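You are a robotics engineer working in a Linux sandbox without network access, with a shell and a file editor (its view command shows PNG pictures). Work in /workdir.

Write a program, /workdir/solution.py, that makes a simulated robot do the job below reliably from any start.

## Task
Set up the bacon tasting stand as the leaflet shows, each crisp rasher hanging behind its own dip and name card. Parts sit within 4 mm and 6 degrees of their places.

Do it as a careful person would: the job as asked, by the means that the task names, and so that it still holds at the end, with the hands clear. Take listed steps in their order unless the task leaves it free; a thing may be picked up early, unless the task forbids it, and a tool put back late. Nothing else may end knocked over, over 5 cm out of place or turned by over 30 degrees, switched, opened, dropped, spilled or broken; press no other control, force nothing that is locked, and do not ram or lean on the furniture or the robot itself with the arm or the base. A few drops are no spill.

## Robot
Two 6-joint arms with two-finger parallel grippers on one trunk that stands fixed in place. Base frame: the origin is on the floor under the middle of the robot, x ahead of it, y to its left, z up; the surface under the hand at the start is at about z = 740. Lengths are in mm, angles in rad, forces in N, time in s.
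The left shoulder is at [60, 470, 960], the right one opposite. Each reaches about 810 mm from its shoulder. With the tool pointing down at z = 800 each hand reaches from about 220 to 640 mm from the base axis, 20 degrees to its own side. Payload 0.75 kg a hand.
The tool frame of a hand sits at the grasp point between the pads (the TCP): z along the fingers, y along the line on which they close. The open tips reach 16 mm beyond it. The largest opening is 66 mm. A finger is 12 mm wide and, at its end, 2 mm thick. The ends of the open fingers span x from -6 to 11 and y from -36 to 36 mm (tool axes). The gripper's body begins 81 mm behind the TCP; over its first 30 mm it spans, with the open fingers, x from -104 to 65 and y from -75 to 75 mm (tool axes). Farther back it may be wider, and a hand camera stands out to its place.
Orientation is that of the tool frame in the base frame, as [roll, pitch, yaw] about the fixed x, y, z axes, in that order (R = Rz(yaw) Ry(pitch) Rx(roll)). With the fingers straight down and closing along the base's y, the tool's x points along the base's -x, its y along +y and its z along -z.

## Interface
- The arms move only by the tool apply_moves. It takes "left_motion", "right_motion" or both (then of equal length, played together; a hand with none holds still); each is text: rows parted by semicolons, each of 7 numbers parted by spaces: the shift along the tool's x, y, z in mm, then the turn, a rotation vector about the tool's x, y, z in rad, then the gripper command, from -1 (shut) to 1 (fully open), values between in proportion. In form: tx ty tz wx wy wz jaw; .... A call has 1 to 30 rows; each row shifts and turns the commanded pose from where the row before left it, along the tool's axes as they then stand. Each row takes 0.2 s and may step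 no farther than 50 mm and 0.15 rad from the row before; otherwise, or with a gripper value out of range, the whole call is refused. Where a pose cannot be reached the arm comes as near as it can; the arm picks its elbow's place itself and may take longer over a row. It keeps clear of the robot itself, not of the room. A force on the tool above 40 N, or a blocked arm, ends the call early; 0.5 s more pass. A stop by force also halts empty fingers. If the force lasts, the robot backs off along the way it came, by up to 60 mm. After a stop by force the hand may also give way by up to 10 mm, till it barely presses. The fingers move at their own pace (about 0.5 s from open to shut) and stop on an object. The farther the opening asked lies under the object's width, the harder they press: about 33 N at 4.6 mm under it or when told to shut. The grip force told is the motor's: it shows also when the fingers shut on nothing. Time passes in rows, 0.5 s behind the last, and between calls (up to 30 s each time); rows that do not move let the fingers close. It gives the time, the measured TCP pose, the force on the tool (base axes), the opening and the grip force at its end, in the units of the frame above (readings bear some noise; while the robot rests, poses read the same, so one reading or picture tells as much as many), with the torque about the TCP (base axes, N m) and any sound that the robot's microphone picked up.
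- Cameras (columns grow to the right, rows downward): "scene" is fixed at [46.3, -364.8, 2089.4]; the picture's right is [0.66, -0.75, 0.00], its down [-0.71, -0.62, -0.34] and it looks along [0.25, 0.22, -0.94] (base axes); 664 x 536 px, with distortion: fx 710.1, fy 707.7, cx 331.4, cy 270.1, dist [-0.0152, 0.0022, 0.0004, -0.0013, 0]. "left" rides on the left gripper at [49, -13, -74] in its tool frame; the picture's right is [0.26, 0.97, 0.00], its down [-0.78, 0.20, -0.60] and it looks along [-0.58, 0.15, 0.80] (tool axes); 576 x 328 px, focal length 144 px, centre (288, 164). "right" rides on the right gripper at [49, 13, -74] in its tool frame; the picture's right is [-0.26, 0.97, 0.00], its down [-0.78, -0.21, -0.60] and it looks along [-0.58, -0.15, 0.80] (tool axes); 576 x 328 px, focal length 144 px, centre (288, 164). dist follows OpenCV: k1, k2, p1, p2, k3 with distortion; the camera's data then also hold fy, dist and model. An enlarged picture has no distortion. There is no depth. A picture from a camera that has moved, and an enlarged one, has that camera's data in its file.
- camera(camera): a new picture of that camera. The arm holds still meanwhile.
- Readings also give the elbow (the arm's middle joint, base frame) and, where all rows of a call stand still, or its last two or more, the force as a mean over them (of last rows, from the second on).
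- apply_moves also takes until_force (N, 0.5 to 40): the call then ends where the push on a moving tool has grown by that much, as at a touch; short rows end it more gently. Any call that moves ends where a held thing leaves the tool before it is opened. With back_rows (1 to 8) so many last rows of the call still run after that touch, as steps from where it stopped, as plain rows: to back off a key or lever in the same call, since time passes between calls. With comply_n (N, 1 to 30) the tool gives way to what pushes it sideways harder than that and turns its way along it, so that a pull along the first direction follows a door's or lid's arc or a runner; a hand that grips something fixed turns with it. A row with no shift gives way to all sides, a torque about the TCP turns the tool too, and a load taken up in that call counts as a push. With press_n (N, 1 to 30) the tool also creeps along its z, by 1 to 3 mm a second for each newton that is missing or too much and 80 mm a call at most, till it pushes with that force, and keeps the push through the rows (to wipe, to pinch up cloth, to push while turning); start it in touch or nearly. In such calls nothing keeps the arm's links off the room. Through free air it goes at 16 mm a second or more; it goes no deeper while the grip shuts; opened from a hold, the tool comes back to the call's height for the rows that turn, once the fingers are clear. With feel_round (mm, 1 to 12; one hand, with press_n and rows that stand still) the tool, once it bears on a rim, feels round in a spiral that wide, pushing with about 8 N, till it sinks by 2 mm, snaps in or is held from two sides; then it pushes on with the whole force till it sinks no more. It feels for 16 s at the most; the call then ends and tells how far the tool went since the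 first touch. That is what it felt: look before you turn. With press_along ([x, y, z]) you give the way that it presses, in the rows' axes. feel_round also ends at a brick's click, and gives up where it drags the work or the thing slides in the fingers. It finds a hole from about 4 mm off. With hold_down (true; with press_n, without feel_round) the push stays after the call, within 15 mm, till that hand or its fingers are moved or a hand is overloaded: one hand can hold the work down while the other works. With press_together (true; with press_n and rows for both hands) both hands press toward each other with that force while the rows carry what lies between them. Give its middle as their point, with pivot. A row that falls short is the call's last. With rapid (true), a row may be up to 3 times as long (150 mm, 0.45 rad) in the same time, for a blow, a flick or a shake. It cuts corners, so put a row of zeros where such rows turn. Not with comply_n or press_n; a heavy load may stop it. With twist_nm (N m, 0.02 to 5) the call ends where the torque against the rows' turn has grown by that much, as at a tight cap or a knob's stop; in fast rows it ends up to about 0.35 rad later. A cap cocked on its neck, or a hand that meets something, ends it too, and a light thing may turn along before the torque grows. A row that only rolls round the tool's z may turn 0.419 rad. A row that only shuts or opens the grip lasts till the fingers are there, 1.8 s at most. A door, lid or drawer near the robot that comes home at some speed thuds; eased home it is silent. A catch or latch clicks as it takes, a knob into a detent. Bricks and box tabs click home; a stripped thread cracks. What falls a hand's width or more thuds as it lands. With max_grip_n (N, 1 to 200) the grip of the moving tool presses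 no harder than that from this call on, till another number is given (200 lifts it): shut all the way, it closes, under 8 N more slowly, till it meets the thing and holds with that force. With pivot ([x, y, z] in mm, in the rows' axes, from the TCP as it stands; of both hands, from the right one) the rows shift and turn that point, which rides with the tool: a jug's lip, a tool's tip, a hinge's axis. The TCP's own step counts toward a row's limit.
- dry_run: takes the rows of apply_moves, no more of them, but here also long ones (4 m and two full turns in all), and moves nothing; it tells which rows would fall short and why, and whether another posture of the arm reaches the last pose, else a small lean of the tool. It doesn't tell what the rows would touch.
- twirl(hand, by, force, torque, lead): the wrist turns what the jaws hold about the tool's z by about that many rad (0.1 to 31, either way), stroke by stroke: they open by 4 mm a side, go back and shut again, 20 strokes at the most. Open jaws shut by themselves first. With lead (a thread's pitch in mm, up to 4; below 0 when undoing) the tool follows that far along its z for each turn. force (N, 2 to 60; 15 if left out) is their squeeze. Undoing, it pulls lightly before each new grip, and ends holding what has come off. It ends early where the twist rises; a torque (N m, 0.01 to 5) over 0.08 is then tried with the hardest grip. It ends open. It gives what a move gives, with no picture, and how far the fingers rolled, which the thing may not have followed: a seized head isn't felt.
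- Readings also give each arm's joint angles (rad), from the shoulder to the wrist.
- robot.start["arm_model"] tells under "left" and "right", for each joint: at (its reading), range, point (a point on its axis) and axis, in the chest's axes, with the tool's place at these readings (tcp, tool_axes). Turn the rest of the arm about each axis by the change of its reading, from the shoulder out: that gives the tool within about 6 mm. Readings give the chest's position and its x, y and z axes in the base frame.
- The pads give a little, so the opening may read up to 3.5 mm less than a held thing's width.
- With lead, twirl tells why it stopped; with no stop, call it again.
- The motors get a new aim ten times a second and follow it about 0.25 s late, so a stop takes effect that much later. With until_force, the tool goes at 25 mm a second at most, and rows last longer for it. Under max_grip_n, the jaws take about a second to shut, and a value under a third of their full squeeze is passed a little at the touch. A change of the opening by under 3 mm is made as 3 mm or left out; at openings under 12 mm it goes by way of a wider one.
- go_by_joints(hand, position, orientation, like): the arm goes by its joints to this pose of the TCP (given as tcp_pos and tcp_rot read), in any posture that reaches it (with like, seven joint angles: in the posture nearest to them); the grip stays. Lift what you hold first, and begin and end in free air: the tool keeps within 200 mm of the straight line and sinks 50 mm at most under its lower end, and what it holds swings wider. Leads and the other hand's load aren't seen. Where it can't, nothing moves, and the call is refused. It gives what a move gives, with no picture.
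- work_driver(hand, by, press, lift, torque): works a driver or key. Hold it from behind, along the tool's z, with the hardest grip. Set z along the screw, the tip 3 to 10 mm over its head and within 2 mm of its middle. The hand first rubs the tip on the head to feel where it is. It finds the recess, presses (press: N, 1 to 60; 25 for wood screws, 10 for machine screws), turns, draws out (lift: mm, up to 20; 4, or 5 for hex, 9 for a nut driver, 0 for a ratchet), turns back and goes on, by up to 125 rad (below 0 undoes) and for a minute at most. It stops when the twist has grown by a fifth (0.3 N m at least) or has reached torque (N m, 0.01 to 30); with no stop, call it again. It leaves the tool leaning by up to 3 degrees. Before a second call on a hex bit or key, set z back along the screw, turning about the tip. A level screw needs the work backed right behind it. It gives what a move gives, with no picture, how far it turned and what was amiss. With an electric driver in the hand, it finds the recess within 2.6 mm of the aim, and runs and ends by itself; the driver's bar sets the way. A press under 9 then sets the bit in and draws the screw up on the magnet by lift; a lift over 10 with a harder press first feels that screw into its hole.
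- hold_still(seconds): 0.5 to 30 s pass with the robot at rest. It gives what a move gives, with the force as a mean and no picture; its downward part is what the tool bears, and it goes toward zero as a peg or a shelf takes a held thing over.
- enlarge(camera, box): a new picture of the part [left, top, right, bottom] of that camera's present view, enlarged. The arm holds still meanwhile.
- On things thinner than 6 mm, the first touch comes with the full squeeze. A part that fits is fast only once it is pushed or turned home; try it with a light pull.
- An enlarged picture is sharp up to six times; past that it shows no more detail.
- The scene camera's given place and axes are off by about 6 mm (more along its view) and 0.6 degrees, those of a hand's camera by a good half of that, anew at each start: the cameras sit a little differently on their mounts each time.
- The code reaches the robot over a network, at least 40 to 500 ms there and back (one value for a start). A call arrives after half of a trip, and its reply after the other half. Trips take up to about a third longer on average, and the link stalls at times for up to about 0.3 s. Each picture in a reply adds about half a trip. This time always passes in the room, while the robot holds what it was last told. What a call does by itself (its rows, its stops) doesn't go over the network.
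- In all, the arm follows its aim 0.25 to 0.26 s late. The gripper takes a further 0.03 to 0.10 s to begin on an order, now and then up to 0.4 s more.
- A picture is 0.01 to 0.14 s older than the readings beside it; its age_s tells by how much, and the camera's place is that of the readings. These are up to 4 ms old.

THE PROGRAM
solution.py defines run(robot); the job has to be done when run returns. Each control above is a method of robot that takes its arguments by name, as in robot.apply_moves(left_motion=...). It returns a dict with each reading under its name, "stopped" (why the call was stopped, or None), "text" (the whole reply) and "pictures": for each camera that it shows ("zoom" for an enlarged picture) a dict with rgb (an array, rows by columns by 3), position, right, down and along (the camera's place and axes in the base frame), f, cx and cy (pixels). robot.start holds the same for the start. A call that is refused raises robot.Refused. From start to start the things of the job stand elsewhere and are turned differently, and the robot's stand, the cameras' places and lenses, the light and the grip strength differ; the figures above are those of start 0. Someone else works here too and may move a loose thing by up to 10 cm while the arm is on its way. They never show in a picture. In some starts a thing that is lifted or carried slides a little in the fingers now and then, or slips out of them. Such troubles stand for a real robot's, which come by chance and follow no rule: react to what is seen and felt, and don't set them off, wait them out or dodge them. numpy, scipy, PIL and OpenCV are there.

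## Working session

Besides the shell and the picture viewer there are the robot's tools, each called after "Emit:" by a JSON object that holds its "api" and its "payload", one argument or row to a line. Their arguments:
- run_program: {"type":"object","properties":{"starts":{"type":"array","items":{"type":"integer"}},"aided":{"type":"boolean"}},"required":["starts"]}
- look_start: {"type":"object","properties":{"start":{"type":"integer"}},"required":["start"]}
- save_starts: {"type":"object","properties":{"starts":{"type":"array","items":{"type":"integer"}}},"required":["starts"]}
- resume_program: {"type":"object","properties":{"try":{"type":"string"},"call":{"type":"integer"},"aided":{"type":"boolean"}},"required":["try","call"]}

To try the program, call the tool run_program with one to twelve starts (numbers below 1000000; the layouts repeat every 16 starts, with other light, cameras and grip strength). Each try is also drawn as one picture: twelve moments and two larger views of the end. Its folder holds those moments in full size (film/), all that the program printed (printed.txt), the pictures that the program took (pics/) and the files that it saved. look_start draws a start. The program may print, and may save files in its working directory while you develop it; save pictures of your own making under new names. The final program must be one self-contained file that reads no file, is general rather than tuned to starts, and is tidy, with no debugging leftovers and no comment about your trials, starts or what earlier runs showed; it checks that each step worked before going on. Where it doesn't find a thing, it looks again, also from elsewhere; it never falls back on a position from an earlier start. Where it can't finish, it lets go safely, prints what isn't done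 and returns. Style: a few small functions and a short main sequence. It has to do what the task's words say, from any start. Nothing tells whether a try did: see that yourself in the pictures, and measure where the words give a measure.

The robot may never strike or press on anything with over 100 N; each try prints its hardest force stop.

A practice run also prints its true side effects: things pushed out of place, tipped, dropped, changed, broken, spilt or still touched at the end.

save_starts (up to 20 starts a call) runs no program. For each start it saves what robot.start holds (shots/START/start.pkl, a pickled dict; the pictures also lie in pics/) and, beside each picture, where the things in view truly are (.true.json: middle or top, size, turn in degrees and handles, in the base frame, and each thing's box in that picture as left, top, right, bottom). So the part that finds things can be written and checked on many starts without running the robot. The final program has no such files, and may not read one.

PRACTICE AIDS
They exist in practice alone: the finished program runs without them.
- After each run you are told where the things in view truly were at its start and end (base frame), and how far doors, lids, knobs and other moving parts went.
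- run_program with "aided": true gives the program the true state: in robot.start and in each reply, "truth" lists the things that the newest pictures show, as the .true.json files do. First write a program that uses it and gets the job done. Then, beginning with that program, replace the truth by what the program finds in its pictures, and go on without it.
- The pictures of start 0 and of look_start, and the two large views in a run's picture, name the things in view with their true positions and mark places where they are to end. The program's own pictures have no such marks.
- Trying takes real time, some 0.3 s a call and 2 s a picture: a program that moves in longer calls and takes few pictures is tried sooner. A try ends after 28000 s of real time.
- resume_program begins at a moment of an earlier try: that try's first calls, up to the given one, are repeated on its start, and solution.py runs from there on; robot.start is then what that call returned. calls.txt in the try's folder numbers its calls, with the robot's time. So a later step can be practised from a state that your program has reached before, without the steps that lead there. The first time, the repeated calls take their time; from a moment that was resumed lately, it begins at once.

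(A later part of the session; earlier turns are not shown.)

```bash
cd /workdir && cat src/c_vision.py src/d_arm.py
```

```text
# ---------------------------------------------------------------- seeing

def sample(image, pixels, how=cv2.INTER_LINEAR, border=cv2.BORDER_REPLICATE):
    return cv2.remap(image, pixels.astype(np.float32), None, how, borderMode=border)


def strength(steps, colour):
    """How far colour steps go the expected way; their size where any way will do."""
    size = np.sqrt(np.einsum('...i,...i', steps, steps))
    return np.where(colour.any(-1), np.einsum('...i,...i', steps, colour), 0.7 * size)


class View:
    """A picture, its camera's pose, and the hands and other bodies that may stand in the way."""

    def __init__(self, picture, T, hands=(), bodies=()):
        self.T, self.f, self.centre = T, picture['f'], np.array([picture['cx'], picture['cy']]) - 0.5
        self.rgb = cv2.GaussianBlur(picture['rgb'].astype(np.float32), (0, 0), 0.8)
        self.hands, self.bodies = [*hands], Bodies([*hands, *bodies])

    def pixels(self, points):
        local = (points - self.T[:3, 3]) @ self.T[:3, :3]
        return local[..., :2] / np.maximum(local[..., 2:], 1) * self.f + self.centre

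    def pixel_size(self, points):
        return np.maximum((points - self.T[:3, 3]) @ self.T[:3, 2], 1) / self.f

    def shows(self, points, owner=None):
        pixels, eye = self.pixels(points), self.T[:3, 3]
        seen = ((pixels > 3) & (pixels < np.array(self.rgb.shape[1::-1]) - 4)).all(1)
        if self.bodies.owners and seen.any():
            (planes, starts), rays = self.bodies.packed[1], points[seen] - eye
            slope = rays @ planes[:, :3].T
            crossing = (0.7 - planes[:, :3] @ eye - planes[:, 3]) / np.where(slope == 0, 1e-9, slope)
            enters = np.maximum.reduceat(np.where(slope < 0, crossing, 0), starts, 1)
            leaves = np.minimum.reduceat(np.where(slope >= 0, crossing, 9), starts, 1)
            hidden = (enters < leaves) & ((1 - enters) * norm(rays, axis=1, keepdims=True) > 4)
            seen[seen] = ~hidden[:, [other is not owner for other in self.bodies.owners]].any(1)
        return seen

    def edges(self, thing, T):
        """The thing's edges that this view should show if it stood at T."""
        edges = thing.kind.seen_from(self.T[:3, 3], T)
        if thing.kind is CARD and thing.label:
            edges[:, 9:] = CARD_HUES[thing.label]
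        return edges[self.shows(carry(T, edges[:, :3]), thing)]

    def normals(self, edges, T):
        """Where the edges lie in the picture, and the direction across them to the inside."""
        pixels, ahead, inside = (self.pixels(carry(T, edges[:, :3] + 0.05 * d)) for d in (0, edges[:, 3:6], edges[:, 6:9]))
        across = (ahead - pixels)[:, ::-1] * [-1, 1]
        across *= np.sign(np.sum(across * (inside - pixels), 1, keepdims=True))
        return pixels, across / (norm(across, axis=1, keepdims=True) + 1e-12)

    def match(self, edges, T, reach):
        """For each edge the best colour step within reach (px): its pixel, its normal, and if there is one."""
        pixels, across = self.normals(edges, T)
        offsets = spread(reach + 2, 0.5)
        profile = sample(self.rgb, pixels[:, None] + across[:, None] * offsets[:, None], cv2.INTER_CUBIC)
        steps = strength((profile[:, 2:] - profile[:, :-2]) / (profile.mean(1, keepdims=True) + 15), edges[:, None, 9:])
        before, here, after, offsets = steps[:, :-2], steps[:, 1:-1], steps[:, 2:], offsets[2:-2]
        merit = ((here > before) & (here >= after)) * np.minimum(here, 0.3) * np.exp(-0.5 * (offsets / reach) ** 2)
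        best = np.arange(len(edges)), merit.argmax(1)
        shift = offsets[best[1]] + 0.25 * (before - after)[best] / np.minimum((before + after - 2 * here)[best], -1e-9)
        found = merit[best] > 0.035
        return pixels + across * np.where(found, shift, 0)[:, None], across, found

    def tint(self, thing, T):
        """How red and how green the thing is, measured by the table's brightness and less any white gloss."""
        points = carry(T, thing.kind.core)
        seen = self.shows(points, thing)
        table = np.percentile(self.rgb[::8, ::8], 75, axis=(0, 1))
        light = (sample(self.rgb, self.pixels(points[seen] if seen.any() else points)[None])[0] / table) ** 2.2
        return np.sqrt(np.median(light - light.min(1, keepdims=True), 0))[:2]


def search(view, kind, poses, shifts, blur):
    """Tries each pose with each shift; gives each pose at its best shift, best first."""
    results, slopes = [], {}
    for T in poses:
        edges = kind.seen_from(view.T[:3, 3], T)
        edges = edges[np.linspace(0, len(edges) - 1, 64).astype(int)]
        points = carry(T, edges[:, :3])
        sigma = 1.5 ** round(np.log(np.clip(blur / np.median(view.pixel_size(points)), 1, 25)) / np.log(1.5))
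        if sigma not in slopes:
            shade = cv2.GaussianBlur(np.log(view.rgb + 15), (0, 0), sigma)
            slopes[sigma] = [cv2.Sobel(shade, -1, i, 1 - i, scale=sigma * 0.31) for i in (1, 0)]
        across, pixels = view.normals(edges, T)[1].astype(np.float32), view.pixels(points + shifts[:, None])
        steps = sum(sample(slopes[sigma][i], pixels, border=cv2.BORDER_CONSTANT) * across[:, i:i + 1] for i in (0, 1))
        merit = np.tanh(strength(steps, edges[:, 9:].astype(np.float32)) / 0.1).sum(1)
        results.append((merit.max(), at(*shifts[merit.argmax()]) @ T))
    return [T for _, T in sorted(results, key=lambda result: -result[0])]


def nearby(view, kind, T, reach):
    """The likeliest pose within reach of T, at the same height."""
    blur = 1 + reach / 25
    yaws = spread(min(reach / kind.radius, .5), 2.5 * blur / kind.radius) if kind.period else [0]
    steps = spread(reach, 1.5 * blur)
    return search(view, kind, [T @ at(yaw=yaw) for yaw in yaws], grid(steps, steps, [0]), blur)[0]


def on_table(view, kind, others, count):
    """Likely poses anywhere on the table, clear of the other bodies."""
    blur, tile, picks, corners = kind.sketch[0], 220 if kind.period else 60, [], kind.solids[0].corners
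    step, steps = 2.5 * blur / kind.radius, spread(tile / 2 + blur, 2 * blur)
    yaws = spread(.9, step) - np.pi / 2 if kind.name == LEAFLET.name else np.arange(0, max(kind.period * DEG, step), step)
    tiles = grid(np.arange(190 + tile / 2, 850, tile), np.arange(-720 + tile / 2, 500, tile))
    for T in search(view, kind, [at(x, y, TABLE, yaw) for x, y in tiles for yaw in yaws], grid(steps, steps, [0]), blur):
        fresh = all(abs(carry(T, corners) - carry(U, corners)).max() > 16 + 4 * blur for U in picks)
        if fresh and Bodies(Thing(kind).bodies(T)).gap(others) > -12:
            picks.append(T)
            if len(picks) == count:
                break
    return picks


@dataclass
class Fit:
    share: float                 # of the edges that agree
    T: np.ndarray
    certainty: np.ndarray        # the information matrix of a twist of the pose


def fit(views, thing, T, doubt, reach, about=None):
    """Fits a pose to the edges found within reach (mm). It is good to doubt beforehand:
    turns in degrees, then shifts, on its own axes or those of about."""
    about = T if about is None else about
    rest, doubt, x = inv(about) @ T, np.multiply(doubt, [DEG] * 3 + [1] * 3), np.zeros(6)
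    for span in reach * np.array([1, .7, .45, .3, .15, 0, 0]):
        seen = []
        for view in views:
            edges = view.edges(thing, T)
            if len(edges) > 3:
                size = np.median(view.pixel_size(carry(T, edges[:, :3])))
                grain = np.hypot(0.4, 0.15 / size)
                radius = np.clip(span / size, 1.5 + 2 * grain, 30)
                seen.append((view, carry(rest, edges[:, :3]), *view.match(edges, T, radius), grain, radius / 4))
        if not seen:
            return Fit(0.0, T, np.zeros((6, 6)))

        def errors(x):
            U = about @ twist(x)
            return np.concatenate([np.sum((view.pixels(carry(U, p)) - m) * n, 1) for view, p, m, n, *_ in seen])
        found, grain, scale, count = np.hstack([np.broadcast_arrays(*s[4:], s[4].sum()) for s in seen])
        error = errors(x)
        jacobian = np.stack([errors(x + d) - error for d in np.eye(6) * 1e-5], 1) / 1e-5
        for _ in range(3):
            weighted = jacobian.T * found / (1 + (error / scale) ** 2) / (grain ** 2 * np.maximum(1, count / 25))
            x = x - np.linalg.solve(weighted @ jacobian + np.diag(doubt ** -2.0), weighted @ error + x / doubt ** 2)
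            error = errors(x)
        T = about @ twist(x) @ rest
    return Fit(np.sum(found * (abs(error) < 2.5 * grain)) / (len(found) + 5), T, weighted @ jacobian)


def best_of(fits):
    return max(fits, key=lambda found: found.share)


# ---------------------------------------------------------------- the arms

DOWN, TIP = np.diag([-1.0, 1.0, -1.0]), np.array([2.0, 0, 16])
LOWER = np.array([-2.9, -1.6, 0.5, -2.2, 0.27, -2.85])
UPPER = np.array([2.9, 1.17, 2.85, 2.2, 2.1, 2.85])
SAG = np.array([[0, -17, 0, 0, 0, 0], [0, -6.5, -9, 0, 0, 0], [0, -1.5, -2.5, 0, -5.5, 0]]) * 1e-3
PLAY = np.array([3, 6, 6, 2, 4.5, 3]) * 1e-3
FINGER = Solid([(TIP[0] + s * half, y, z) for half, ys, z in ((5.3, (0, 2.5), 16), (24, (4, 33), -50)) for s in (-1, 1) for y in ys])
KNUCKLE = box((-26, 4, -85), (30, 42, -46))
HAND_BODY = [box((-44, -78, -132), (32, 78, -79)), box((-107, -31, -138), (0, 31, -78)),
             box((0, -30, -112), (67, 30, -64)), box((-48, -48, -250), (48, 48, -130))]
FOREARM_BODY = box((-45, -45, -FOREARM), (45, 45, 0))
GRIPPER = Thing(Kind('gripper', finger_edges, []))


def matrix_of(picture):
    axes = np.stack([picture['right'], picture['down'], picture['along']], 1)
    return pose(Rotation.from_matrix(axes).as_matrix(), picture['position'])


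def sag(q):
    """How far each joint's command must lead it to bear the upper arm, the forearm and the hand."""
    return np.sin(q[1] + np.array([0.2, q[2], q[2] + q[4]])) @ SAG


def line(A, B, step=20.0):
    """The poses on the straight way from A to B."""
    shift, spin = B[:3, 3] - A[:3, 3], rotvec(A[:3, :3].T @ B[:3, :3])
    n = int(max(norm(shift) / step, norm(spin) / 0.12)) + 1
    return [pose(A[:3, :3] @ turn(spin * t), A[:3, 3] + shift * t) for t in np.arange(1, n + 1) / n]


def path(poses, step):
    return [T for A, B in zip(poses, poses[1:]) for T in line(A, B, step)]


def fingers(T, gap):
    mirrors = [T @ np.diag([1, s, 1, 1]) @ at(0, gap / 2) for s in (-1, 1)]
    return [(GRIPPER, U, solid) for U in mirrors for solid in (FINGER, KNUCKLE)]


def enlarge(robot, camera, view, points):
    """A picture of that part of a camera's whole view which holds the points."""
    size = np.array(view.rgb.shape[1::-1])
    pixels = np.clip(view.pixels(points), 0, size)
    span = size * np.clip(np.max((np.ptp(pixels, axis=0) + 12) / size), 1 / 6, 1)
    corner = np.clip((pixels.min(0) + pixels.max(0) - span) / 2, 0, size - span)
    return robot.enlarge(camera=camera, box=[int(v) for v in (*corner, *corner + span)])['pictures']['zoom']


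class Arm:
    """One arm. It corrects for the errors of its footing and its joints' zeros, for the drift of its command,
    and for how far each joint trails that: by a sag, plus a play whose sign is that of the joint's last motion."""

    def __init__(self, robot, side):
        self.robot, self.side, self.sign = robot, side, 1 if side == 'left' else -1
        self.shoulder = np.array([60.0, 470 * self.sign, 960])
        self.footing, self.zeros, self.play = at(*self.shoulder), np.zeros(6), PLAY
        self.opening, self.load, self.held, self.origin = 66.0, None, None, None
        self.read(robot.start)
        self.command, self.lens = self.q + 0.9 * sag(self.q), robot.start['pictures'][side]
        self.mount = self.given_mount = inv(self.tool) @ matrix_of(self.lens)
        self.parked = self.unpolar([self.sign * np.pi / 2, 300, 120, 0, 0, 0])

    def read(self, reply):
        """Takes in a reply. The coarse joint readings are refined by the finer pose reading."""
        told = pose(Rotation.from_euler('xyz', reply[self.side + '_tcp_rot']).as_matrix(), reply[self.side + '_tcp_pos'] - self.shoulder)
        coarse = np.delete(reply[self.side + '_joint angles'], 2) * np.where([1, 0, 0, 1, 0, 1], -self.sign, 1)
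        self.gap = reply[self.side + '_finger_gap']
        self.note(least_squares(lambda q: np.r_[(q - coarse) / 6e-4, untwist(inv(told) @ forward(q)) / np.repeat([1e-3, .08], 3)],
                                coarse, max_nfev=3).x)

    def note(self, q):
        self.q = q
        if self.load:
            self.load.T = self.tool @ self.held

    @property
    def tool(self):
        return self.footing @ forward(self.q + self.zeros)

    def angles_at(self, T):
        """What the joints read when the tool is truly at this pose."""
        return inverse(inv(self.footing) @ T) - self.zeros

    def strain(self, T):
        """How far (rad) the joints lie beyond their comfortable range at this pose; below 0 within it."""
        q = self.angles_at(T)
        return max((LOWER - q).max(), (q - UPPER).max())

    def within_reach(self, T):
        """The pose, drawn towards the shoulder as far as need be."""
        wrist = T[:3, 3] - HAND * T[:3, 2] - self.shoulder
        excess = max(0, 1 - np.sqrt(max(585 ** 2 - wrist[2] ** 2, 0)) / norm(wrist[:2]))
        return at(*-excess * wrist[:2]) @ T

    def bodies(self, T, gap):
        q = self.angles_at(T)
        forearm = pose(rz(q[0]) @ ry(q[1] + q[2]), T[:3, 3] - HAND * T[:3, 2])
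        return fingers(T, gap) + [(GRIPPER, T, solid) for solid in HAND_BODY] + [(GRIPPER, forearm, FOREARM_BODY)]

    def rows_to(self, q):
        """The rows that take the command to these joint angles."""
        poses = [forward(self.command)] + line(forward(self.command), forward(q), 45)
        self.command = q
        return [' '.join('%.6f' % v for v in (*np.roll(untwist(inv(A) @ B), 3), self.opening / 33 - 1)) for A, B in zip(poses, poses[1:])]

    def send(self, rows, **options):
        for i in range(0, len(rows), 30):
            reply = self.robot.apply_moves(**{self.side + '_motion': ';'.join(rows[i:i + 30])}, **options)
            self.read(reply)
            if reply['stopped']:
                self.command = self.q
                if self.load and 'left the tool' in reply['stopped']:
                    self.load.lost, self.load = True, None
                raise Trouble('the %s arm was stopped: %s' % (self.side, reply['stopped']))

    def follow(self, poses, learn=True):
        """Moves through the poses and then slackens, so that friction holds the joints still."""
        rows, last, way = [], self.q, np.zeros(6)
        for q in map(self.angles_at, poses):
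            moving = abs(q - last) > 1e-3
            way, last = np.where(moving, np.sign(q - last), way), np.where(moving, q, last)
            slack, lead = q + sag(q), way * (self.play + np.eye(6)[1] * 0.4 * abs(sag(q)))
            rows += self.rows_to(slack + lead)
        for share in np.linspace(1, 0, 4):
            rows += self.rows_to(slack + share * lead)
        self.aim, self.way = slack + lead, way
        self.send(rows)
        short = np.clip(q - self.q, -0.012, 0.012) * abs(way) * learn
        self.command, self.play = self.command - 0.35 * short, self.play + 0.05 * way * short

    def move(self, T, step=12.0, learn=True):
        self.follow(line(self.tool, T, step), learn)

    def miss(self, T, point=TIP):
        """How far a point that rides with the tool lies from where pose T would put it."""
        return carry(self.tool, point) - carry(T, point)

    def settle(self, T, within, point=TIP):
        for _ in range(4):
            if norm(self.miss(T, point) * [1, 1, .6]) < within:
                return
            self.move(T, 4)

    def grip(self, opening, force=200):
        self.opening = opening
        self.send(self.rows_to(self.command) * 4, max_grip_n=force)

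    def polar(self, T):
        """A pose as swing, radius and height about the shoulder, heading from the swing, and lean."""
        x, y, z = T[:3, 3] - self.shoulder
        swing, upright = np.arctan2(y, x), T[:3, :3] @ DOWN
        heading = np.arctan2(upright[1, 0] - upright[0, 1], upright[0, 0] + upright[1, 1])
        return np.r_[swing, np.hypot(x, y), z, wrap(heading - swing), rotvec(rz(-heading) @ upright)[:2]]

    def unpolar(self, p):
        return pose(rz(p[0] + p[3]) @ turn([*p[4:], 0]) @ DOWN, self.shoulder + rz(p[0]) @ [p[1], 0, p[2]])

    def arc(self, A, B):
        """The poses on the way round the shoulder from A to B, eased at both ends."""
        a, b = self.polar(A), self.polar(B)
        n = int(np.max(abs(b - a) * [max(a[1], b[1]) / 28, 1 / 28, 1 / 28, 10, 10, 10])) + 2
        t = np.arange(1, n + 1) / n
        return [self.within_reach(self.unpolar(a + (b - a) * s)) for s in t - np.sin(2 * np.pi * t) / 16]

    def snap(self, points=None):
        """A picture from the hand's camera, enlarged about the points; it also renews the joint readings."""
        if points is None:
            picture = self.robot.camera(camera=self.side)['pictures'][self.side]
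        else:
            picture = enlarge(self.robot, self.side, View(self.lens, self.tool @ self.mount), points)
        self.note(inverse(at(*-self.shoulder) @ matrix_of(picture) @ inv(self.given_mount)))
        return picture
```

```bash
cd /workdir && cat src/e_world.py src/f_travel.py
```

```text
# ---------------------------------------------------------------- the table and what is on it

TABLE_TOP = [('table', np.eye(4), box((100, -1200, 0), (1400, 1200, TABLE)))]
TRUNK = [('trunk', np.eye(4), box((-120, -600, 780), (181, 600, 843)))]
RAIL_Z = SOCKET_Z + SHOULDER
HANGING_Z, ALOFT = RAIL_Z + 14, (RAIL, RASHER)


class World:
    def __init__(self, robot):
        self.robot, self.arms = robot, [Arm(robot, 'left'), Arm(robot, 'right')]
        self.scene_lens = robot.start['pictures']['scene']
        self.scene_pose = matrix_of(self.scene_lens)
        self.fixtures = [Thing(kind) for kind in (STAND, LEAFLET, HOLDER, BLOCK, RACK)]
        self.stand, self.leaflet, holder, block, rack = self.fixtures
        self.rail = Thing(RAIL, goal=at(0, SOCKET_Y, RAIL_Z))
        cups, cards, rashers = ([Thing(kind, flavour, at(x, y, z)) for flavour, x in COLUMNS.items()] for kind, y, z in
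                                ((CUP, WELL_Y, WELL_Z), (CARD, SLOT_Y, BOARD), (RASHER, SOCKET_Y, HANGING_Z)))
        self.posts = posts = [Thing(POST, label, at(x, SOCKET_Y, SOCKET_Z)) for label, x in zip(('first', 'second'), SOCKETS)]
        self.steps = [cups, cards, posts, [self.rail], rashers]
        self.joined = {RAIL: posts + rashers, RASHER: [self.rail]}
        self.parts = sum(self.steps, [])
        self.things = self.fixtures + self.parts
        self.stores = {CARD: [(holder, at(0, y, 12)) for y in HOLDER_SLOTS], POST: [(block, at(x, 0, 4)) for x in (-27, 27)],
                       RASHER: [(rack, at(x, 0, 116)) for x in (-93, -31, 31, 93)]}
        for step in (cards, posts, rashers):
            for part, seat in zip(step, self.stores[step[0].kind]):
                self.rest(part, *seat)
                part.lost = step is not posts

    def bodies(self, *but):
        return TRUNK + [body for thing in self.things if thing.known and thing not in but for body in thing.bodies()]

    def obstacles(self, *but):
        return Bodies(self.bodies(*but) + TABLE_TOP)

    def neighbours(self, part, support):
        """What a part must keep clear of as it leaves a seat on this support."""
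        return Bodies(self.bodies(part, support, *self.joined.get(part.kind, [])))

    def riders(self, thing):
        """The parts that a thing bears, each with its pose on it."""
        return [(part, inv(thing.T) @ part.T) for part in self.parts if part.support is thing]

    def shift(self, thing, T):
        """Gives a thing a new pose; what it bears goes along."""
        for part, seat in self.riders(thing):
            self.shift(part, T @ seat)
        thing.T = T

    def rest(self, thing, support, seat):
        """Notes that a thing is in this seat."""
        thing.support, thing.seat, thing.lost = support, seat if support else levelled(seat), False
        self.shift(thing, thing.home)

    def free_seats(self, kind):
        """The places that are made for this kind of part and hold none, each as (support, seat)."""
        ready = kind is not RASHER or self.is_placed(self.rail)
        parts = [part for part in self.parts if part.kind is kind]
        seats = [(self.stand, part.goal) for part in parts if ready] + self.stores.get(kind, [])
        seats += [(part.support, part.seat) for part in parts if part.lost and part.support is self.stand]
        return [(support, seat) for support, seat in seats if support.known and not any(
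            part.known and norm((part.T - support.T @ seat)[:3, 3]) < 20 for part in parts)]

    def offset(self, part):
        """The part's pose as seen from its place."""
        return inv(self.stand.T @ part.goal) @ part.T

    def is_seated(self, part):
        """Whether a part is in its place on the stand, even if it leans or hangs somewhat askew."""
        off = self.offset(part)
        square = lean_of(off) < 10 * DEG and (not part.kind.period or abs(np.sin(yaw_of(off))) < 5 * DEG)
        near = norm(off[:2, 3]) < (10 if part.kind in ALOFT else 3.5) and abs(off[2, 3]) < 3
        return part.known and part.support is self.stand and square and near

    def is_placed(self, part, within=np.inf):
        off = self.offset(part)
        return self.is_seated(part) and lean_of(off) < 4.5 * DEG and (part.kind not in ALOFT or norm(off[:2, 3]) < within)

    def look(self, arm, points=None):
        picture = arm.snap(points)
        return View(picture, arm.tool @ arm.mount, fingers(arm.tool, arm.gap), self.bodies())

    def zoom(self, points):
        """The scene camera's view, enlarged about the points."""
        return View(enlarge(self.robot, 'scene', View(self.scene_lens, self.scene_pose), points), self.scene_pose, bodies=self.bodies())

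    def overview(self):
        """The scene camera's view, put together from four enlarged quarters."""
        height, width = self.scene_lens['rgb'].shape[:2]
        rgb, first = np.zeros((2 * height, 2 * width, 3), np.uint8), None
        for x, y in grid((0, width), (0, height)).astype(int).tolist():
            tile = self.robot.enlarge(camera='scene', box=[x // 2, y // 2, (x + width) // 2, (y + height) // 2])['pictures']['zoom']
            first = first or tile
            s = first['f'] / tile['f']
            shift = [first[c] - .5 - s * (tile[c] - .5) - corner for c, corner in (('cx', x), ('cy', y))]
            rgb[y:y + height, x:x + width] = cv2.warpAffine(tile['rgb'], np.c_[s * np.eye(2), shift], (width, height),
                                                            flags=cv2.INTER_CUBIC, borderMode=cv2.BORDER_REPLICATE)
        return View(dict(first, rgb=rgb), self.scene_pose, bodies=self.bodies())


def discord(view, thing, T):
    """How far the colour at pose T is from that of the thing's flavour."""
    return norm(view.tint(thing, T) - thing.kind.palette[thing.label]) if thing.kind.palette else 0.0


def in_view(view, thing):
    return len(view.edges(thing, thing.home)) > 0.4 * len(thing.kind.seen_from(view.T[:3, 3], thing.home))


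def recheck(world, view, thing):
    """Renews the pose of a thing on the table if its place is in view; it is lost if it is not there."""
    if in_view(view, thing):
        found = fit([view], thing, thing.home, RESTING, 4)
        if found.share > 0.5 and norm((found.T - thing.home)[:2, 3]) < 6 and discord(view, thing, found.T) < 0.35:
            world.rest(thing, None, found.T)
        else:
            thing.lost = True


def appraise(world, view, thing, T):
    """Fits a thing on the table and then what it bears; the share is for them all."""
    riders = world.riders(thing)
    view.bodies = Bodies(view.hands + world.bodies() + [body for part, seat in riders for body in part.bodies(T @ seat)])
    found = fit([view], thing, T, RESTING, 4)
    borne = [fit([view], Thing(part.kind), found.T @ seat, ASTRAY, 3).share for part, seat in riders]
    return replace(found, share=(2 * found.share + np.mean(borne or found.share)) / 3)


def spot(world, view, things):
    """Looks in a view for lost things of one kind, in the seats for them and on the table."""
    first, kind, finds = things[0], things[0].kind, []
    view.bodies = Bodies(view.hands + world.bodies())
    tries = [(fit([view], Thing(kind), support.T @ seat, ASTRAY, 3), support, seat) for support, seat in world.free_seats(kind)]
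    if kind.sketch:
        for T in on_table(view, kind.sketched(world.riders(first)), Bodies(world.bodies()), 6 + 2 * len(things)):
            found = appraise(world, view, first, nearby(view, kind.sketched(), T, 5 * kind.sketch[0]))
            tries.append((found, None, found.T))
    for found, support, seat in sorted(tries, key=lambda tried: -tried[0].share):
        if found.share > (0.52 if kind.sketch else 0.35) and all(norm((found.T - find[0])[:3, 3]) > 20 for find in finds):
            finds.append((found.T, support, seat))
    finds = finds[:None if kind.palette else len(things)]
    costs = np.array([[discord(view, thing, T) + 0.1 * (support is not thing.support) for T, support, _ in finds] for thing in things])
    for i, j in zip(*linear_sum_assignment(np.minimum(costs, 0.4))):
        if costs[i, j] < 0.4:
            world.rest(things[i], *finds[j][1:])


def survey(world, view, things):
    """Checks that what stood on the table is still there, and looks for what is lost."""
    for thing in things:
        if thing.known and not thing.support:
            recheck(world, view, thing)
    for kind in dict.fromkeys(thing.kind for thing in things):
        wanted = [thing for thing in things if thing.kind is kind and thing.lost]
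        if wanted:
            spot(world, view, wanted)


# ---------------------------------------------------------------- getting about

CRUISE = TABLE + 240


def raised(arm, T, z):
    return arm.within_reach(at(0, 0, z - T[2, 3]) @ T) if z > T[2, 3] else T


def room(arm, T, obstacles):
    """The gap between the obstacles and the arm, with what it holds, at tool pose T."""
    return Bodies(arm.bodies(T, max(arm.opening, arm.gap)) + (arm.load.bodies(T @ arm.held) if arm.load else [])).gap(obstacles)


def beside(world, arm, T, shifts, towards=None):
    """The pose moved sideways by the first of these shifts that is in reach and clear, or by the one towards a thing."""
    poses = [arm.within_reach(T @ at(0, -arm.sign * shift)) for shift in shifts]
    poses.sort(key=lambda U: norm((U - towards.T)[:2, 3]) if towards else 0)
    return next((U for U in poses if arm.strain(U) < 0.05 and room(arm, U, world.obstacles(arm.load)) > 6), T)


def route(world, arm, goal):
    """The lowest safe way to a pose: up, round the shoulder and down. An empty hand keeps above all parts."""
    obstacles, start = world.obstacles(arm.load), arm.tool
    lowest = min(start[2, 3], goal[2, 3]) + 8 if arm.load else CRUISE
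    for z in np.arange(lowest, 1160, 12):
        up, over = raised(arm, start, z), raised(arm, goal, z)
        arc = arm.arc(up, over)
        if all(room(arm, T, obstacles) > min(22, norm((T - start)[:3, 3]) / 3, norm((T - goal)[:3, 3]) / 3) and arm.strain(T) < 0.12 for T in arc):
            return line(start, up, 25) + arc + line(over, goal, 25)
    raise Trouble('the %s arm has no free way' % arm.side)


def park(world, arm):
    if norm((arm.tool - arm.parked)[:3, 3]) > 60:
        arm.follow(route(world, arm, arm.parked))


def travel(world, arm, goal):
    for other in world.arms:
        if other is not arm:
            park(world, other)
    arm.follow(route(world, arm, goal))


def stand_back(world):
    for arm in world.arms:
        park(world, arm)


def clear_view(world):
    stand_back(world)
    return world.overview()


def look_round(world, things):
    """Surveys with the scene camera, and with the hands' cameras while something is missing."""
    survey(world, clear_view(world), things)
    for swing, arm in itertools.product((0.1, 0.5, 0.9), world.arms):
        if not all(thing.known for thing in things):
            travel(world, arm, arm.unpolar([-arm.sign * swing, 330, 70, 0, 0, -0.3]))
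            survey(world, world.look(arm), [thing for thing in things if not thing.known])


# ---------------------------------------------------------------- calibration

LOOSE = (5, 5, 5, 30, 30, 30)
STAND_HALVES = [grid((0, x), (-95, 95), (0, 36)) for x in (-200, 200)]


def viewpoints(world, arm, count=8):
    """Poses from which the hand's camera sees the stand well, as unlike one another as can be; the highest first."""
    swing, obstacles, good = arm.polar(world.stand.T)[0], world.obstacles(), []
    view, rim = View(arm.lens, arm.mount, fingers(np.eye(4), 66)), carry(world.stand.T, STAND_FACE[:, :3])
    for p in np.random.default_rng(0).uniform([swing - .5, 260, -100, -1.4, -.5, -.7], [swing + .5, 680, 40, 1.4, .5, .3], (1500, 6)):
        T = arm.unpolar(p)
        if arm.strain(T) < -0.1:
            good.append((view.shows(carry(inv(T), rim)).mean() / norm((T @ arm.mount - world.stand.T)[:3, 3]) ** 1.5, T, arm.angles_at(T)))
    good = [found for found in sorted(good, key=lambda found: -found[0])[:len(good) // 3] if Bodies(arm.bodies(found[1], 66)).gap(obstacles) > 40]
    picks = sorted(good, key=lambda found: -found[1][2, 3])[:1]
    while 0 < len(picks) < count:
        picks.append(max(good, key=lambda found: min(norm(found[2] - pick[2]) for pick in picks)))
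    return [T for _, T, _ in picks]


def lock_on(view, stand):
    """The stand's pose in a view from a camera that may be aimed some degrees amiss."""
    found = fit([view], stand, stand.T, LOOSE, 8)
    if found.share < 0.8:
        poses = [view.T @ pose(turn(aim)) @ inv(view.T) @ stand.T for aim in grid(*[spread(6, 3) * DEG] * 3)]
        likely = search(view, STAND, poses, grid(spread(32, 4), spread(32, 4), [0]), 3)[:6]
        found = best_of([found] + [fit([view], stand, T, LOOSE, 10) for T in likely])
    return found.T


def sighting(views, thing, T, predict):
    """The weighted misfit of predict(x), a thing's pose from the camera, to what the views show; none if they show little."""
    hand = thing is GRIPPER
    found = fit(views, thing, T, (1, 1, 1, 5, 5, 5) if hand else LOOSE, 1.5 if hand else 4)
    doubt = inv(found.certainty + 1e-6 * np.eye(6)) + np.diag(np.repeat([.5 * DEG, .2] if hand else [.1 * DEG, .4], 3)) ** 2
    back, weight = inv(found.T) @ views[0].T, inv(np.linalg.cholesky(doubt))
    return [lambda x: weight @ untwist(back @ predict(x))] * int(found.share > (0.8 if hand else 0.6))


class Calibration:
    """Fits the stand's pose and the errors of the cameras and arms to looks at the stand and the fingers."""
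    DOUBT = np.r_[.02, 15, 15, [.01] * 3, 6, 6, 10, np.tile(np.repeat([.03, .03, .006, 4, .007, 2.5], 3), 2)]

    def __init__(self, world, scene):
        self.world, self.scene, self.rough, self.x = world, scene, levelled(world.stand.T), 0 * self.DOUBT
        self.misfits = sighting([scene], world.stand, world.stand.T, lambda x: inv(scene.T @ twist(x[3:9])) @ self.stand(x))

    def stand(self, x):
        return self.rough @ at(x[1], x[2], 0, x[0])

    def build(self, arm, x):
        """An arm's joint zeros, camera mount and footing."""
        zeros, mount, footing = x[9:].reshape(2, 3, 6)[self.world.arms.index(arm)]
        return zeros, arm.given_mount @ twist(mount), at(*arm.shoulder) @ twist(footing)

    def see_fingers(self, arm):
        view = self.world.look(arm, carry(arm.tool, grid((-20, 20), (-55, 55), (-20, 20))))
        T = search(view, GRIPPER.kind, [arm.tool], grid(*[spread(12, 1.3)] * 3), 1)[0]
        return self.take_in(sighting([view], GRIPPER, T, lambda x: inv(self.build(arm, x)[1])))

    def see_stand(self, arm):
        T = lock_on(self.world.look(arm), self.world.stand)
        views, q = [self.world.look(arm, carry(T, half)) for half in STAND_HALVES], arm.q

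        def predict(x):
            zeros, mount, footing = self.build(arm, x)
            return inv(footing @ forward(q + zeros) @ mount) @ self.stand(x)
        return self.take_in(sighting(views, self.world.stand, T, predict))

    def take_in(self, misfits, loss='soft_l1', rounds=4):
        self.misfits += misfits
        self.x = least_squares(lambda x: np.concatenate([x / self.DOUBT] + [misfit(x) for misfit in self.misfits]), self.x,
                               x_scale=self.DOUBT, loss=loss, f_scale=2, max_nfev=rounds).x
        self.world.rest(self.world.stand, None, self.stand(self.x))
        self.world.scene_pose = self.scene.T @ twist(self.x[3:9])
        for arm in self.world.arms:
            arm.zeros, arm.mount, arm.footing = self.build(arm, self.x)
        return len(misfits)


def calibrate(world):
    calibration = Calibration(world, clear_view(world))
    for arm in world.arms:
        fingers_seen, stands_seen = calibration.see_fingers(arm), 0
        for T in viewpoints(world, arm):
            travel(world, arm, T)
            fingers_seen += fingers_seen < 2 and calibration.see_fingers(arm)
            stands_seen += calibration.see_stand(arm)
        if stands_seen < 4:
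            raise Trouble('the %s camera does not find the stand' % arm.side)
    calibration.take_in([], 'cauchy', 20)
    for thing in world.things[1:]:
        if not thing.support:
            thing.seat = levelled(world.scene_pose @ inv(calibration.scene.T) @ thing.T)
            world.shift(thing, thing.seat)
```

```bash
cd /workdir && cat src/g_plan.py src/h_work.py
```

```text
# ---------------------------------------------------------------- planning

@dataclass
class Stance:
    """How an arm stands to a seat when it takes a part from it or puts one in."""
    arm: Arm
    support: Thing               # None for the table
    seat: np.ndarray             # on the support
    posture: np.ndarray          # the part's turn and lean in the seat
    grasp: np.ndarray            # the tool's pose on the part
    way: np.ndarray              # the direction in which the part comes out
    corner: float                # the x of the corner that goes in first, or 0
    cost: float = 0

    @property
    def place(self):
        return self.support.T @ self.seat if self.support else self.seat

    @property
    def tool(self):
        return self.place @ self.posture @ self.grasp

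    def above(self, height):
        """The tool's pose at this height on the way out."""
        return at(*self.way * height / self.way[2]) @ self.tool

    def entry(self, depth):
        """The tool's poses that lead the part in, from over the mouth. Corner first, it slides up to its end stop and is then laid level."""
        if not self.corner:
            return [self.above(depth + 4), self.above(max(depth - 9, 0))]
        pivot, side = self.place @ self.posture @ at(self.corner), np.sign(self.corner)
        return [pivot @ pose(ry(side * pitch * DEG), (side * slide, 0, height)) @ inv(pivot) @ self.tool
                for slide, height, pitch in ((-4.5, depth + 4, 9), (-4.5, 1.5, 9), (3.5, 1.5, 9), (2.5, 1, 0))]


def hover(stance, part, extra=0):
    """The pose above the grasp at which the open fingers are clear of the part."""
    return raised(stance.arm, stance.tool, stance.place[2, 3] + part.kind.top + 20 + extra - TIP[2] * stance.tool[2, 2])


def clearance(stance, part, obstacles, neighbours):
    """The least room for the open hand on its way to the seat, and for the part on its way out."""
    T, bodies = stance.tool, stance.arm.bodies
    way_in = [T] + line(T, hover(stance, part), 40)
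    room = min(Bodies(bodies(U, 66 if U is way_in[-1] else part.kind.opening)).gap(obstacles) for U in way_in)
    way_out = [stance.above(part.kind.lift / 2), stance.above(part.kind.lift), stance.entry(part.kind.depth)[1]]
    for U in way_out if room > 0 else ():
        room = min(room, Bodies(bodies(U, part.kind.width)).gap(obstacles), Bodies(part.bodies(U @ inv(stance.grasp))).gap(neighbours))
    return room


def stances(arm, kind, support, seat, grasp, putting):
    """All stances within the arm's reach for one grasp, the easiest first."""
    (x, z, tilt), found = grasp, []
    G, pivot = at(x, 0, z) @ pose(ry(-tilt * DEG) @ DOWN) @ at(*-TIP), at(0, 0, min(z, 0) if putting else z)
    corners = {kind.corner * putting, -kind.corner * putting}
    for yaw, lean, slope, corner in grid(np.arange(0, 360, kind.period or 15) * DEG, kind.leans[putting], kind.slopes, corners):
        stance = Stance(arm, support, seat, at(yaw=yaw) @ pivot @ twist([lean * DEG, 0, 0, 0, 0, 0]) @ inv(pivot), G, None, corner)
        stance.way = (stance.place @ stance.posture)[:3, :3] @ [slope, 0, 1]
        T = stance.tool
        strain = max(map(arm.strain, [T, stance.above(kind.lift)] + stance.entry(kind.depth)[:2 * bool(corner)]))
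        if strain < 0:
            stance.cost = abs(tilt - kind.grasps[0][2]) / 30 + abs(lean) / 3 - 3 * slope + abs(arm.polar(T)[3]) / 2 + 8 * max(strain + .25, 0)
            found.append(stance)
    return sorted(found, key=lambda stance: stance.cost)


class Planner:
    """Finds the legs, each a (take, put) of stances, that bring a part to a seat."""

    def __init__(self, world, part):
        self.world, self.part, self.obstacles, self.known = world, part, world.obstacles(part), {}

    def stance(self, arm, seat, grasp, putting):
        key = arm, seat[0], seat[1].tobytes(), grasp, putting
            best, neighbours = None, None
            for stance in stances(arm, self.part.kind, *seat, grasp, putting):
                if best and stance.cost > best.cost:
                    break
                neighbours = neighbours or self.world.neighbours(self.part, seat[0])
                room = clearance(stance, self.part, self.obstacles, neighbours)
                stance.cost += max(6 - room, 0) / 4
                if room > 1.2 and not (best and best.cost < stance.cost):
                    best = stance
            self.known[key] = best

    def leg(self, source, target):
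        """The cheapest (cost, take, put) from one seat to another."""
        legs = [(np.inf, None, None)]
        for arm, grasp in itertools.product(self.world.arms, self.part.kind.grasps):
            take = self.stance(arm, source, grasp, False)
            put = take and self.stance(arm, target, grasp, True)
            if put:
                legs.append((2 + take.cost + put.cost, take, put))
        return min(legs, key=lambda leg: leg[0])

    def stations(self):
        """Seats where the part may rest while the other hand comes, the most central first."""
        world, kind = self.world, self.part.kind
        spare = {CUP: [(None, at(x, y, TABLE)) for x, y in grid(np.arange(260, 560, 30), spread(150, 30))]
                 + [(world.stand, at(x, 50, BOARD)) for x in spread(120, 30)],
                 RAIL: [(None, at(x, y, TABLE, np.pi / 2)) for x, y in grid(np.arange(220, 400, 30), spread(100, 50))],
                 RASHER: [(world.stand, at(x, SOCKET_Y, HANGING_Z)) for x in spread(130, 20)]}.get(kind, [])
        found = []
        for support, seat in spare + world.free_seats(kind):
            T = support.T @ seat if support else seat
            if Bodies(self.part.bodies(T)).gap(world.neighbours(self.part, support)) > 10:
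                found.append((max(norm(T[:2, 3] - arm.shoulder[:2]) for arm in world.arms), support, seat))
        return [(support, seat) for _, support, seat in sorted(found, key=lambda station: station[0])[:12]]

    def first_leg(self):
        part = self.part
        source, target = (part.support, part.seat), (self.world.stand, part.goal)
        best = self.leg(source, target)
        for station in self.stations() if best[0] > 7 else []:
            onward = self.leg(station, target)[0]
            if onward < best[0]:
                cost, take, put = self.leg(source, station)
                best = min(best, (cost + onward, take, put), key=lambda leg: leg[0])
        if best[1] is None:
            raise Trouble('no hand can bring %s to its place' % part)
        return best[1:]


# ---------------------------------------------------------------- looking closely

def close_views(world, arm, part, *poses):
    """The hand camera's whole view, and an enlarged one of the part's lower end at these poses."""
    corners = part.kind.corners[part.kind.corners[:, 2] < 50]
    points = np.vstack([carry(T, corners) + shift for T in poses for shift in np.vstack([np.eye(3), -np.eye(3)]) * 12])
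    return [world.look(arm), world.look(arm, points)]


def refit(world, views, thing, near):
    """Renews a thing's pose, best at the point near; it counts as in its seat unless it plainly is not. Tells whether it was seen."""
    home = thing.home
    about = pose(home[:3, :3], near)
    found = fit(views, thing, home, thing.slack, 3, home if thing.support else about)
    if found.share < 0.8:
        if not thing.support:
            other = fit(views, thing, nearby(views[0], thing.kind, home, 12), RESTING, 3, about)
        elif thing.kind.strays:
            other = best_of(fit(views, thing, home @ stray, thing.slack, 3) for stray in thing.kind.strays)
        else:
            other = best_of(fit(views, thing, home @ at(z=z), (3, 3, 2, 3, 3, 2), 5) for z in (0, 4))
        if other.share > (found.share if thing.slack is RESTING else max(found.share + 0.1, 0.7)):
            found, thing.seat = other, thing.seat if thing.support else levelled(other.T)
    seen = found.share > thing.kind.proof
    world.shift(thing, found.T if seen else home)
    return seen


def confirm(world, views, thing, near):
    """Refits a thing and what bears it; what is not there is lost."""
    if thing.support:
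        confirm(world, views, thing.support, near)
    if not refit(world, views, thing, near):
        thing.lost = True
        raise Trouble('%s is not where it was' % thing)


def inspect(world, arm, part, thing):
    """Confirms a thing in close views of a part."""
    confirm(world, close_views(world, arm, part, part.T), thing, part.T[:3, 3])


def check_hold(arm, views):
    """Finds how the part lies in the fingers: as it was taken, unless it has plainly slid."""
    part, about = arm.load, arm.tool @ at(*TIP)
    extent, tips = norm(carry(inv(about) @ part.T, part.kind.corners), axis=1).max(), (inv(part.T) @ about)[2, 3]

    def slid(drop, play):
        return fit(views, part, part.T @ at(z=-drop), (.6, play / extent / DEG, .5, play, .5, play), 2 + play, about)
    by_the_pin = part.kind is POST and arm.gap < 9
    found = slid(by_the_pin * (SHOULDER + 2 - tips), 1.1)
    if found.share < 0.8 and not by_the_pin:
        other = best_of(slid(drop, 4.5) for drop in np.arange(0, max(part.kind.top - tips, 1), 7))
        found = other if other.share > max(found.share + 0.12, 0.75) else found
    part.T, arm.held = found.T, inv(arm.tool) @ found.T


def review(world, parts, within):
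    """Looks the parts over with the scene camera; gives those that seem not to be in their places."""
    stand_back(world)
    views = [world.zoom(carry(world.stand.home, half * [1, 1, 5])) for half in STAND_HALVES]
    world.shift(world.stand, fit(views, world.stand, world.stand.home, (.02, .02, .5, 2, 2, .2), 4).T)
    unseen = [part for part in parts if part.known and any(in_view(view, part) for view in views)
              and not refit(world, views, part, part.home[:3, 3])]
    return [part for part in parts if part in unseen or not world.is_placed(part, within)]


# ---------------------------------------------------------------- taking and putting

def lookout(world, stance, part):
    stance.arm.opening = 66
    return beside(world, stance.arm, hover(stance, part, part.kind.lookout), part.kind.asides[0])


def grasp(part, stance):
    """Closes the fingers on a part where it was last seen, which sets it upright; gives the stance for that pose."""
    arm, kind, expected = stance.arm, part.kind, stance.place
    arm.origin = stance
    stance = replace(stance, support=None, seat=levelled(part.T, part.T[2, 3]))
    if norm((stance.place - expected)[:3, 3]) > 15 or arm.strain(stance.tool) > 0.05:
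        raise Trouble('%s has moved' % part)
    arm.opening = kind.opening
    arm.move(hover(stance, part))
    arm.move(stance.tool)
    arm.settle(stance.tool, 1.5)
    offset = untwist(inv(stance.tool) @ arm.tool) * [0, 1, 0, 1, 0, 1]
    arm.grip(0, kind.force)
    if not 0.4 * kind.width < arm.gap < kind.width + 4:
        raise Trouble('the fingers did not close on %s' % part)
    arm.load, arm.held, part.support = part, inv(stance.grasp @ twist(offset)), None
    return stance


def release(world, stance):
    arm, part = stance.arm, stance.arm.load
    arm.move(arm.tool, learn=False)
    arm.load = None
    world.rest(part, stance.support, stance.seat)
    arm.grip(part.kind.opening)
    arm.move(hover(stance, part))


def take(part, stance):
    stance.arm.move(grasp(part, stance).above(part.kind.lift), 6)


def insert(world, stance, nudge):
    """Aims the held part at its seat, a nudge beside it, and leads it in; tells whether it went in."""
    arm, part = stance.arm, stance.arm.load
    views = close_views(world, arm, part, part.T, stance.place)
    if part.kind is not RAIL:
        check_hold(arm, views)
    if stance.support:
        confirm(world, views, stance.support, stance.place[:3, 3])
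    stance.grasp, aside = inv(arm.held), at(*nudge * arm.tool[:2, 0] / norm(arm.tool[:2, 0]))
    top, mouth, *inside = [aside @ T for T in [stance.above(part.kind.lift)] + stance.entry(part.kind.depth)]
    arm.follow(path([arm.tool, raised(arm, arm.tool, top[2, 3]), top, mouth], 7))
    arm.settle(mouth, 0.9, arm.held[:3, 3])
    arm.follow(path([arm.tool] + inside, 2.5), learn=False)
    if arm.miss(inside[-1], arm.held[:3, 3])[2] > 5.7:
        return False
    if part.kind.depth:
        arm.move(aside @ stance.above(-2.5), 4, learn=False)
    _, across, height = arm.miss(stance.tool, arm.held[:3, 3]) @ stance.place[:3, :3]
    return height < 5.7 and (abs(across) < 2.8 or not stance.corner)


def put(world, part, stance):
    arm, kind = stance.arm, part.kind
    stance.grasp = inv(arm.held)
    for nudge in (0, 1.5, -1.5, 0, 3, -3):
        travel(world, arm, beside(world, arm, stance.above(kind.lift), kind.asides[1], stance.support if kind is POST else None))
        if insert(world, stance, nudge):
            return release(world, stance)
        arm.move(stance.above(kind.lift), 6)
    raise Trouble('%s does not go into its seat' % part)


def adjust(world, part, stance):
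    """Sets a part straight without taking it from its seat."""
    arm = stance.arm
    grasp(part, stance)
    if part.kind in ALOFT:
        stance.grasp = inv(arm.held)
        arm.move(stance.above(1.5), 4)
        arm.settle(stance.above(1.5), 0.7, arm.held[:3, 3])
    release(world, stance)


def bring(world, part):
    """Brings a part to its place, by way of a resting place where one hand cannot."""
    for _ in range(4):
        if not part.known:
            raise Trouble('%s is not in sight' % part)
        source, target = Planner(world, part).first_leg()
        askew = part.kind in ALOFT and world.is_seated(part) and not world.is_placed(part, 2)
        travel(world, source.arm, lookout(world, source, part))
        inspect(world, source.arm, part, world.stand if askew else part)
        if world.is_placed(part) and not askew:
            return
        if world.is_seated(part):
            adjust(world, part, source)
            target = source
        else:
            take(part, source)
            put(world, part, target)
        target.arm.move(lookout(world, target, part))
        inspect(world, target.arm, part, part)
        if world.is_placed(part):
            return
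    if not world.is_seated(part):
        raise Trouble('%s does not stay in its place' % part)


def let_go(world):
    """Frees the hands; what one holds goes back where it came from, or is set down there as well as may be."""
    for arm in world.arms:
        part = arm.load
        if part:
            try:
                if not all(thing.known for thing in world.fixtures):
                    look_round(world, world.fixtures)
                put(world, part, arm.origin)
            except Trouble as trouble:
                print(trouble)
        if arm.load:
            travel(world, arm, arm.origin.above(part.kind.lift))
            arm.move(arm.origin.above(part.kind.depth / 2), 4, learn=False)
            release(world, arm.origin)
            part.lost = True
        if arm.opening == 0:
            arm.grip(min(arm.gap + 20, 66))


# ---------------------------------------------------------------- the job

def place_all(world, parts):
    """Sees to each part in turn; one that gives trouble waits till the others are done."""
    queue = list(parts)
    for _ in range(len(parts) + 6):
        part = queue.pop(0)
        try:
            bring(world, part)
        except Trouble as trouble:
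            print(trouble)
            queue.append(part)
            let_go(world)
            look_round(world, world.things)
            if not any(part.known for part in queue):
                break
        if not queue:
            return
    raise Trouble('gave up on ' + ', '.join(map(str, queue)))


def do_step(world, step):
    """Places a step's parts, the farthest first, and then sets right whatever of the work so far seems amiss."""
    place_all(world, sorted(step, key=lambda part: -norm(world.offset(part)[:2, 3])))
    for within in (2.4, 2.8, 3.2):
        amiss = review(world, world.parts[:world.parts.index(step[-1]) + 1], within)
        if not amiss:
            return
        place_all(world, amiss)
    stand_back(world)


def run(robot):
    world = World(robot)
    try:
        survey(world, clear_view(world), world.things)
        if not world.stand.known:
            raise Trouble('the stand is not in sight')
        calibrate(world)
        look_round(world, world.things)
        for step in world.steps:
            do_step(world, step)
    except Trouble as trouble:
        print(trouble)
    undone = [str(part) for part in world.parts if not world.is_placed(part, 4)]
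    print('not done: ' + ', '.join(undone) if undone else 'the stand is set up')
```

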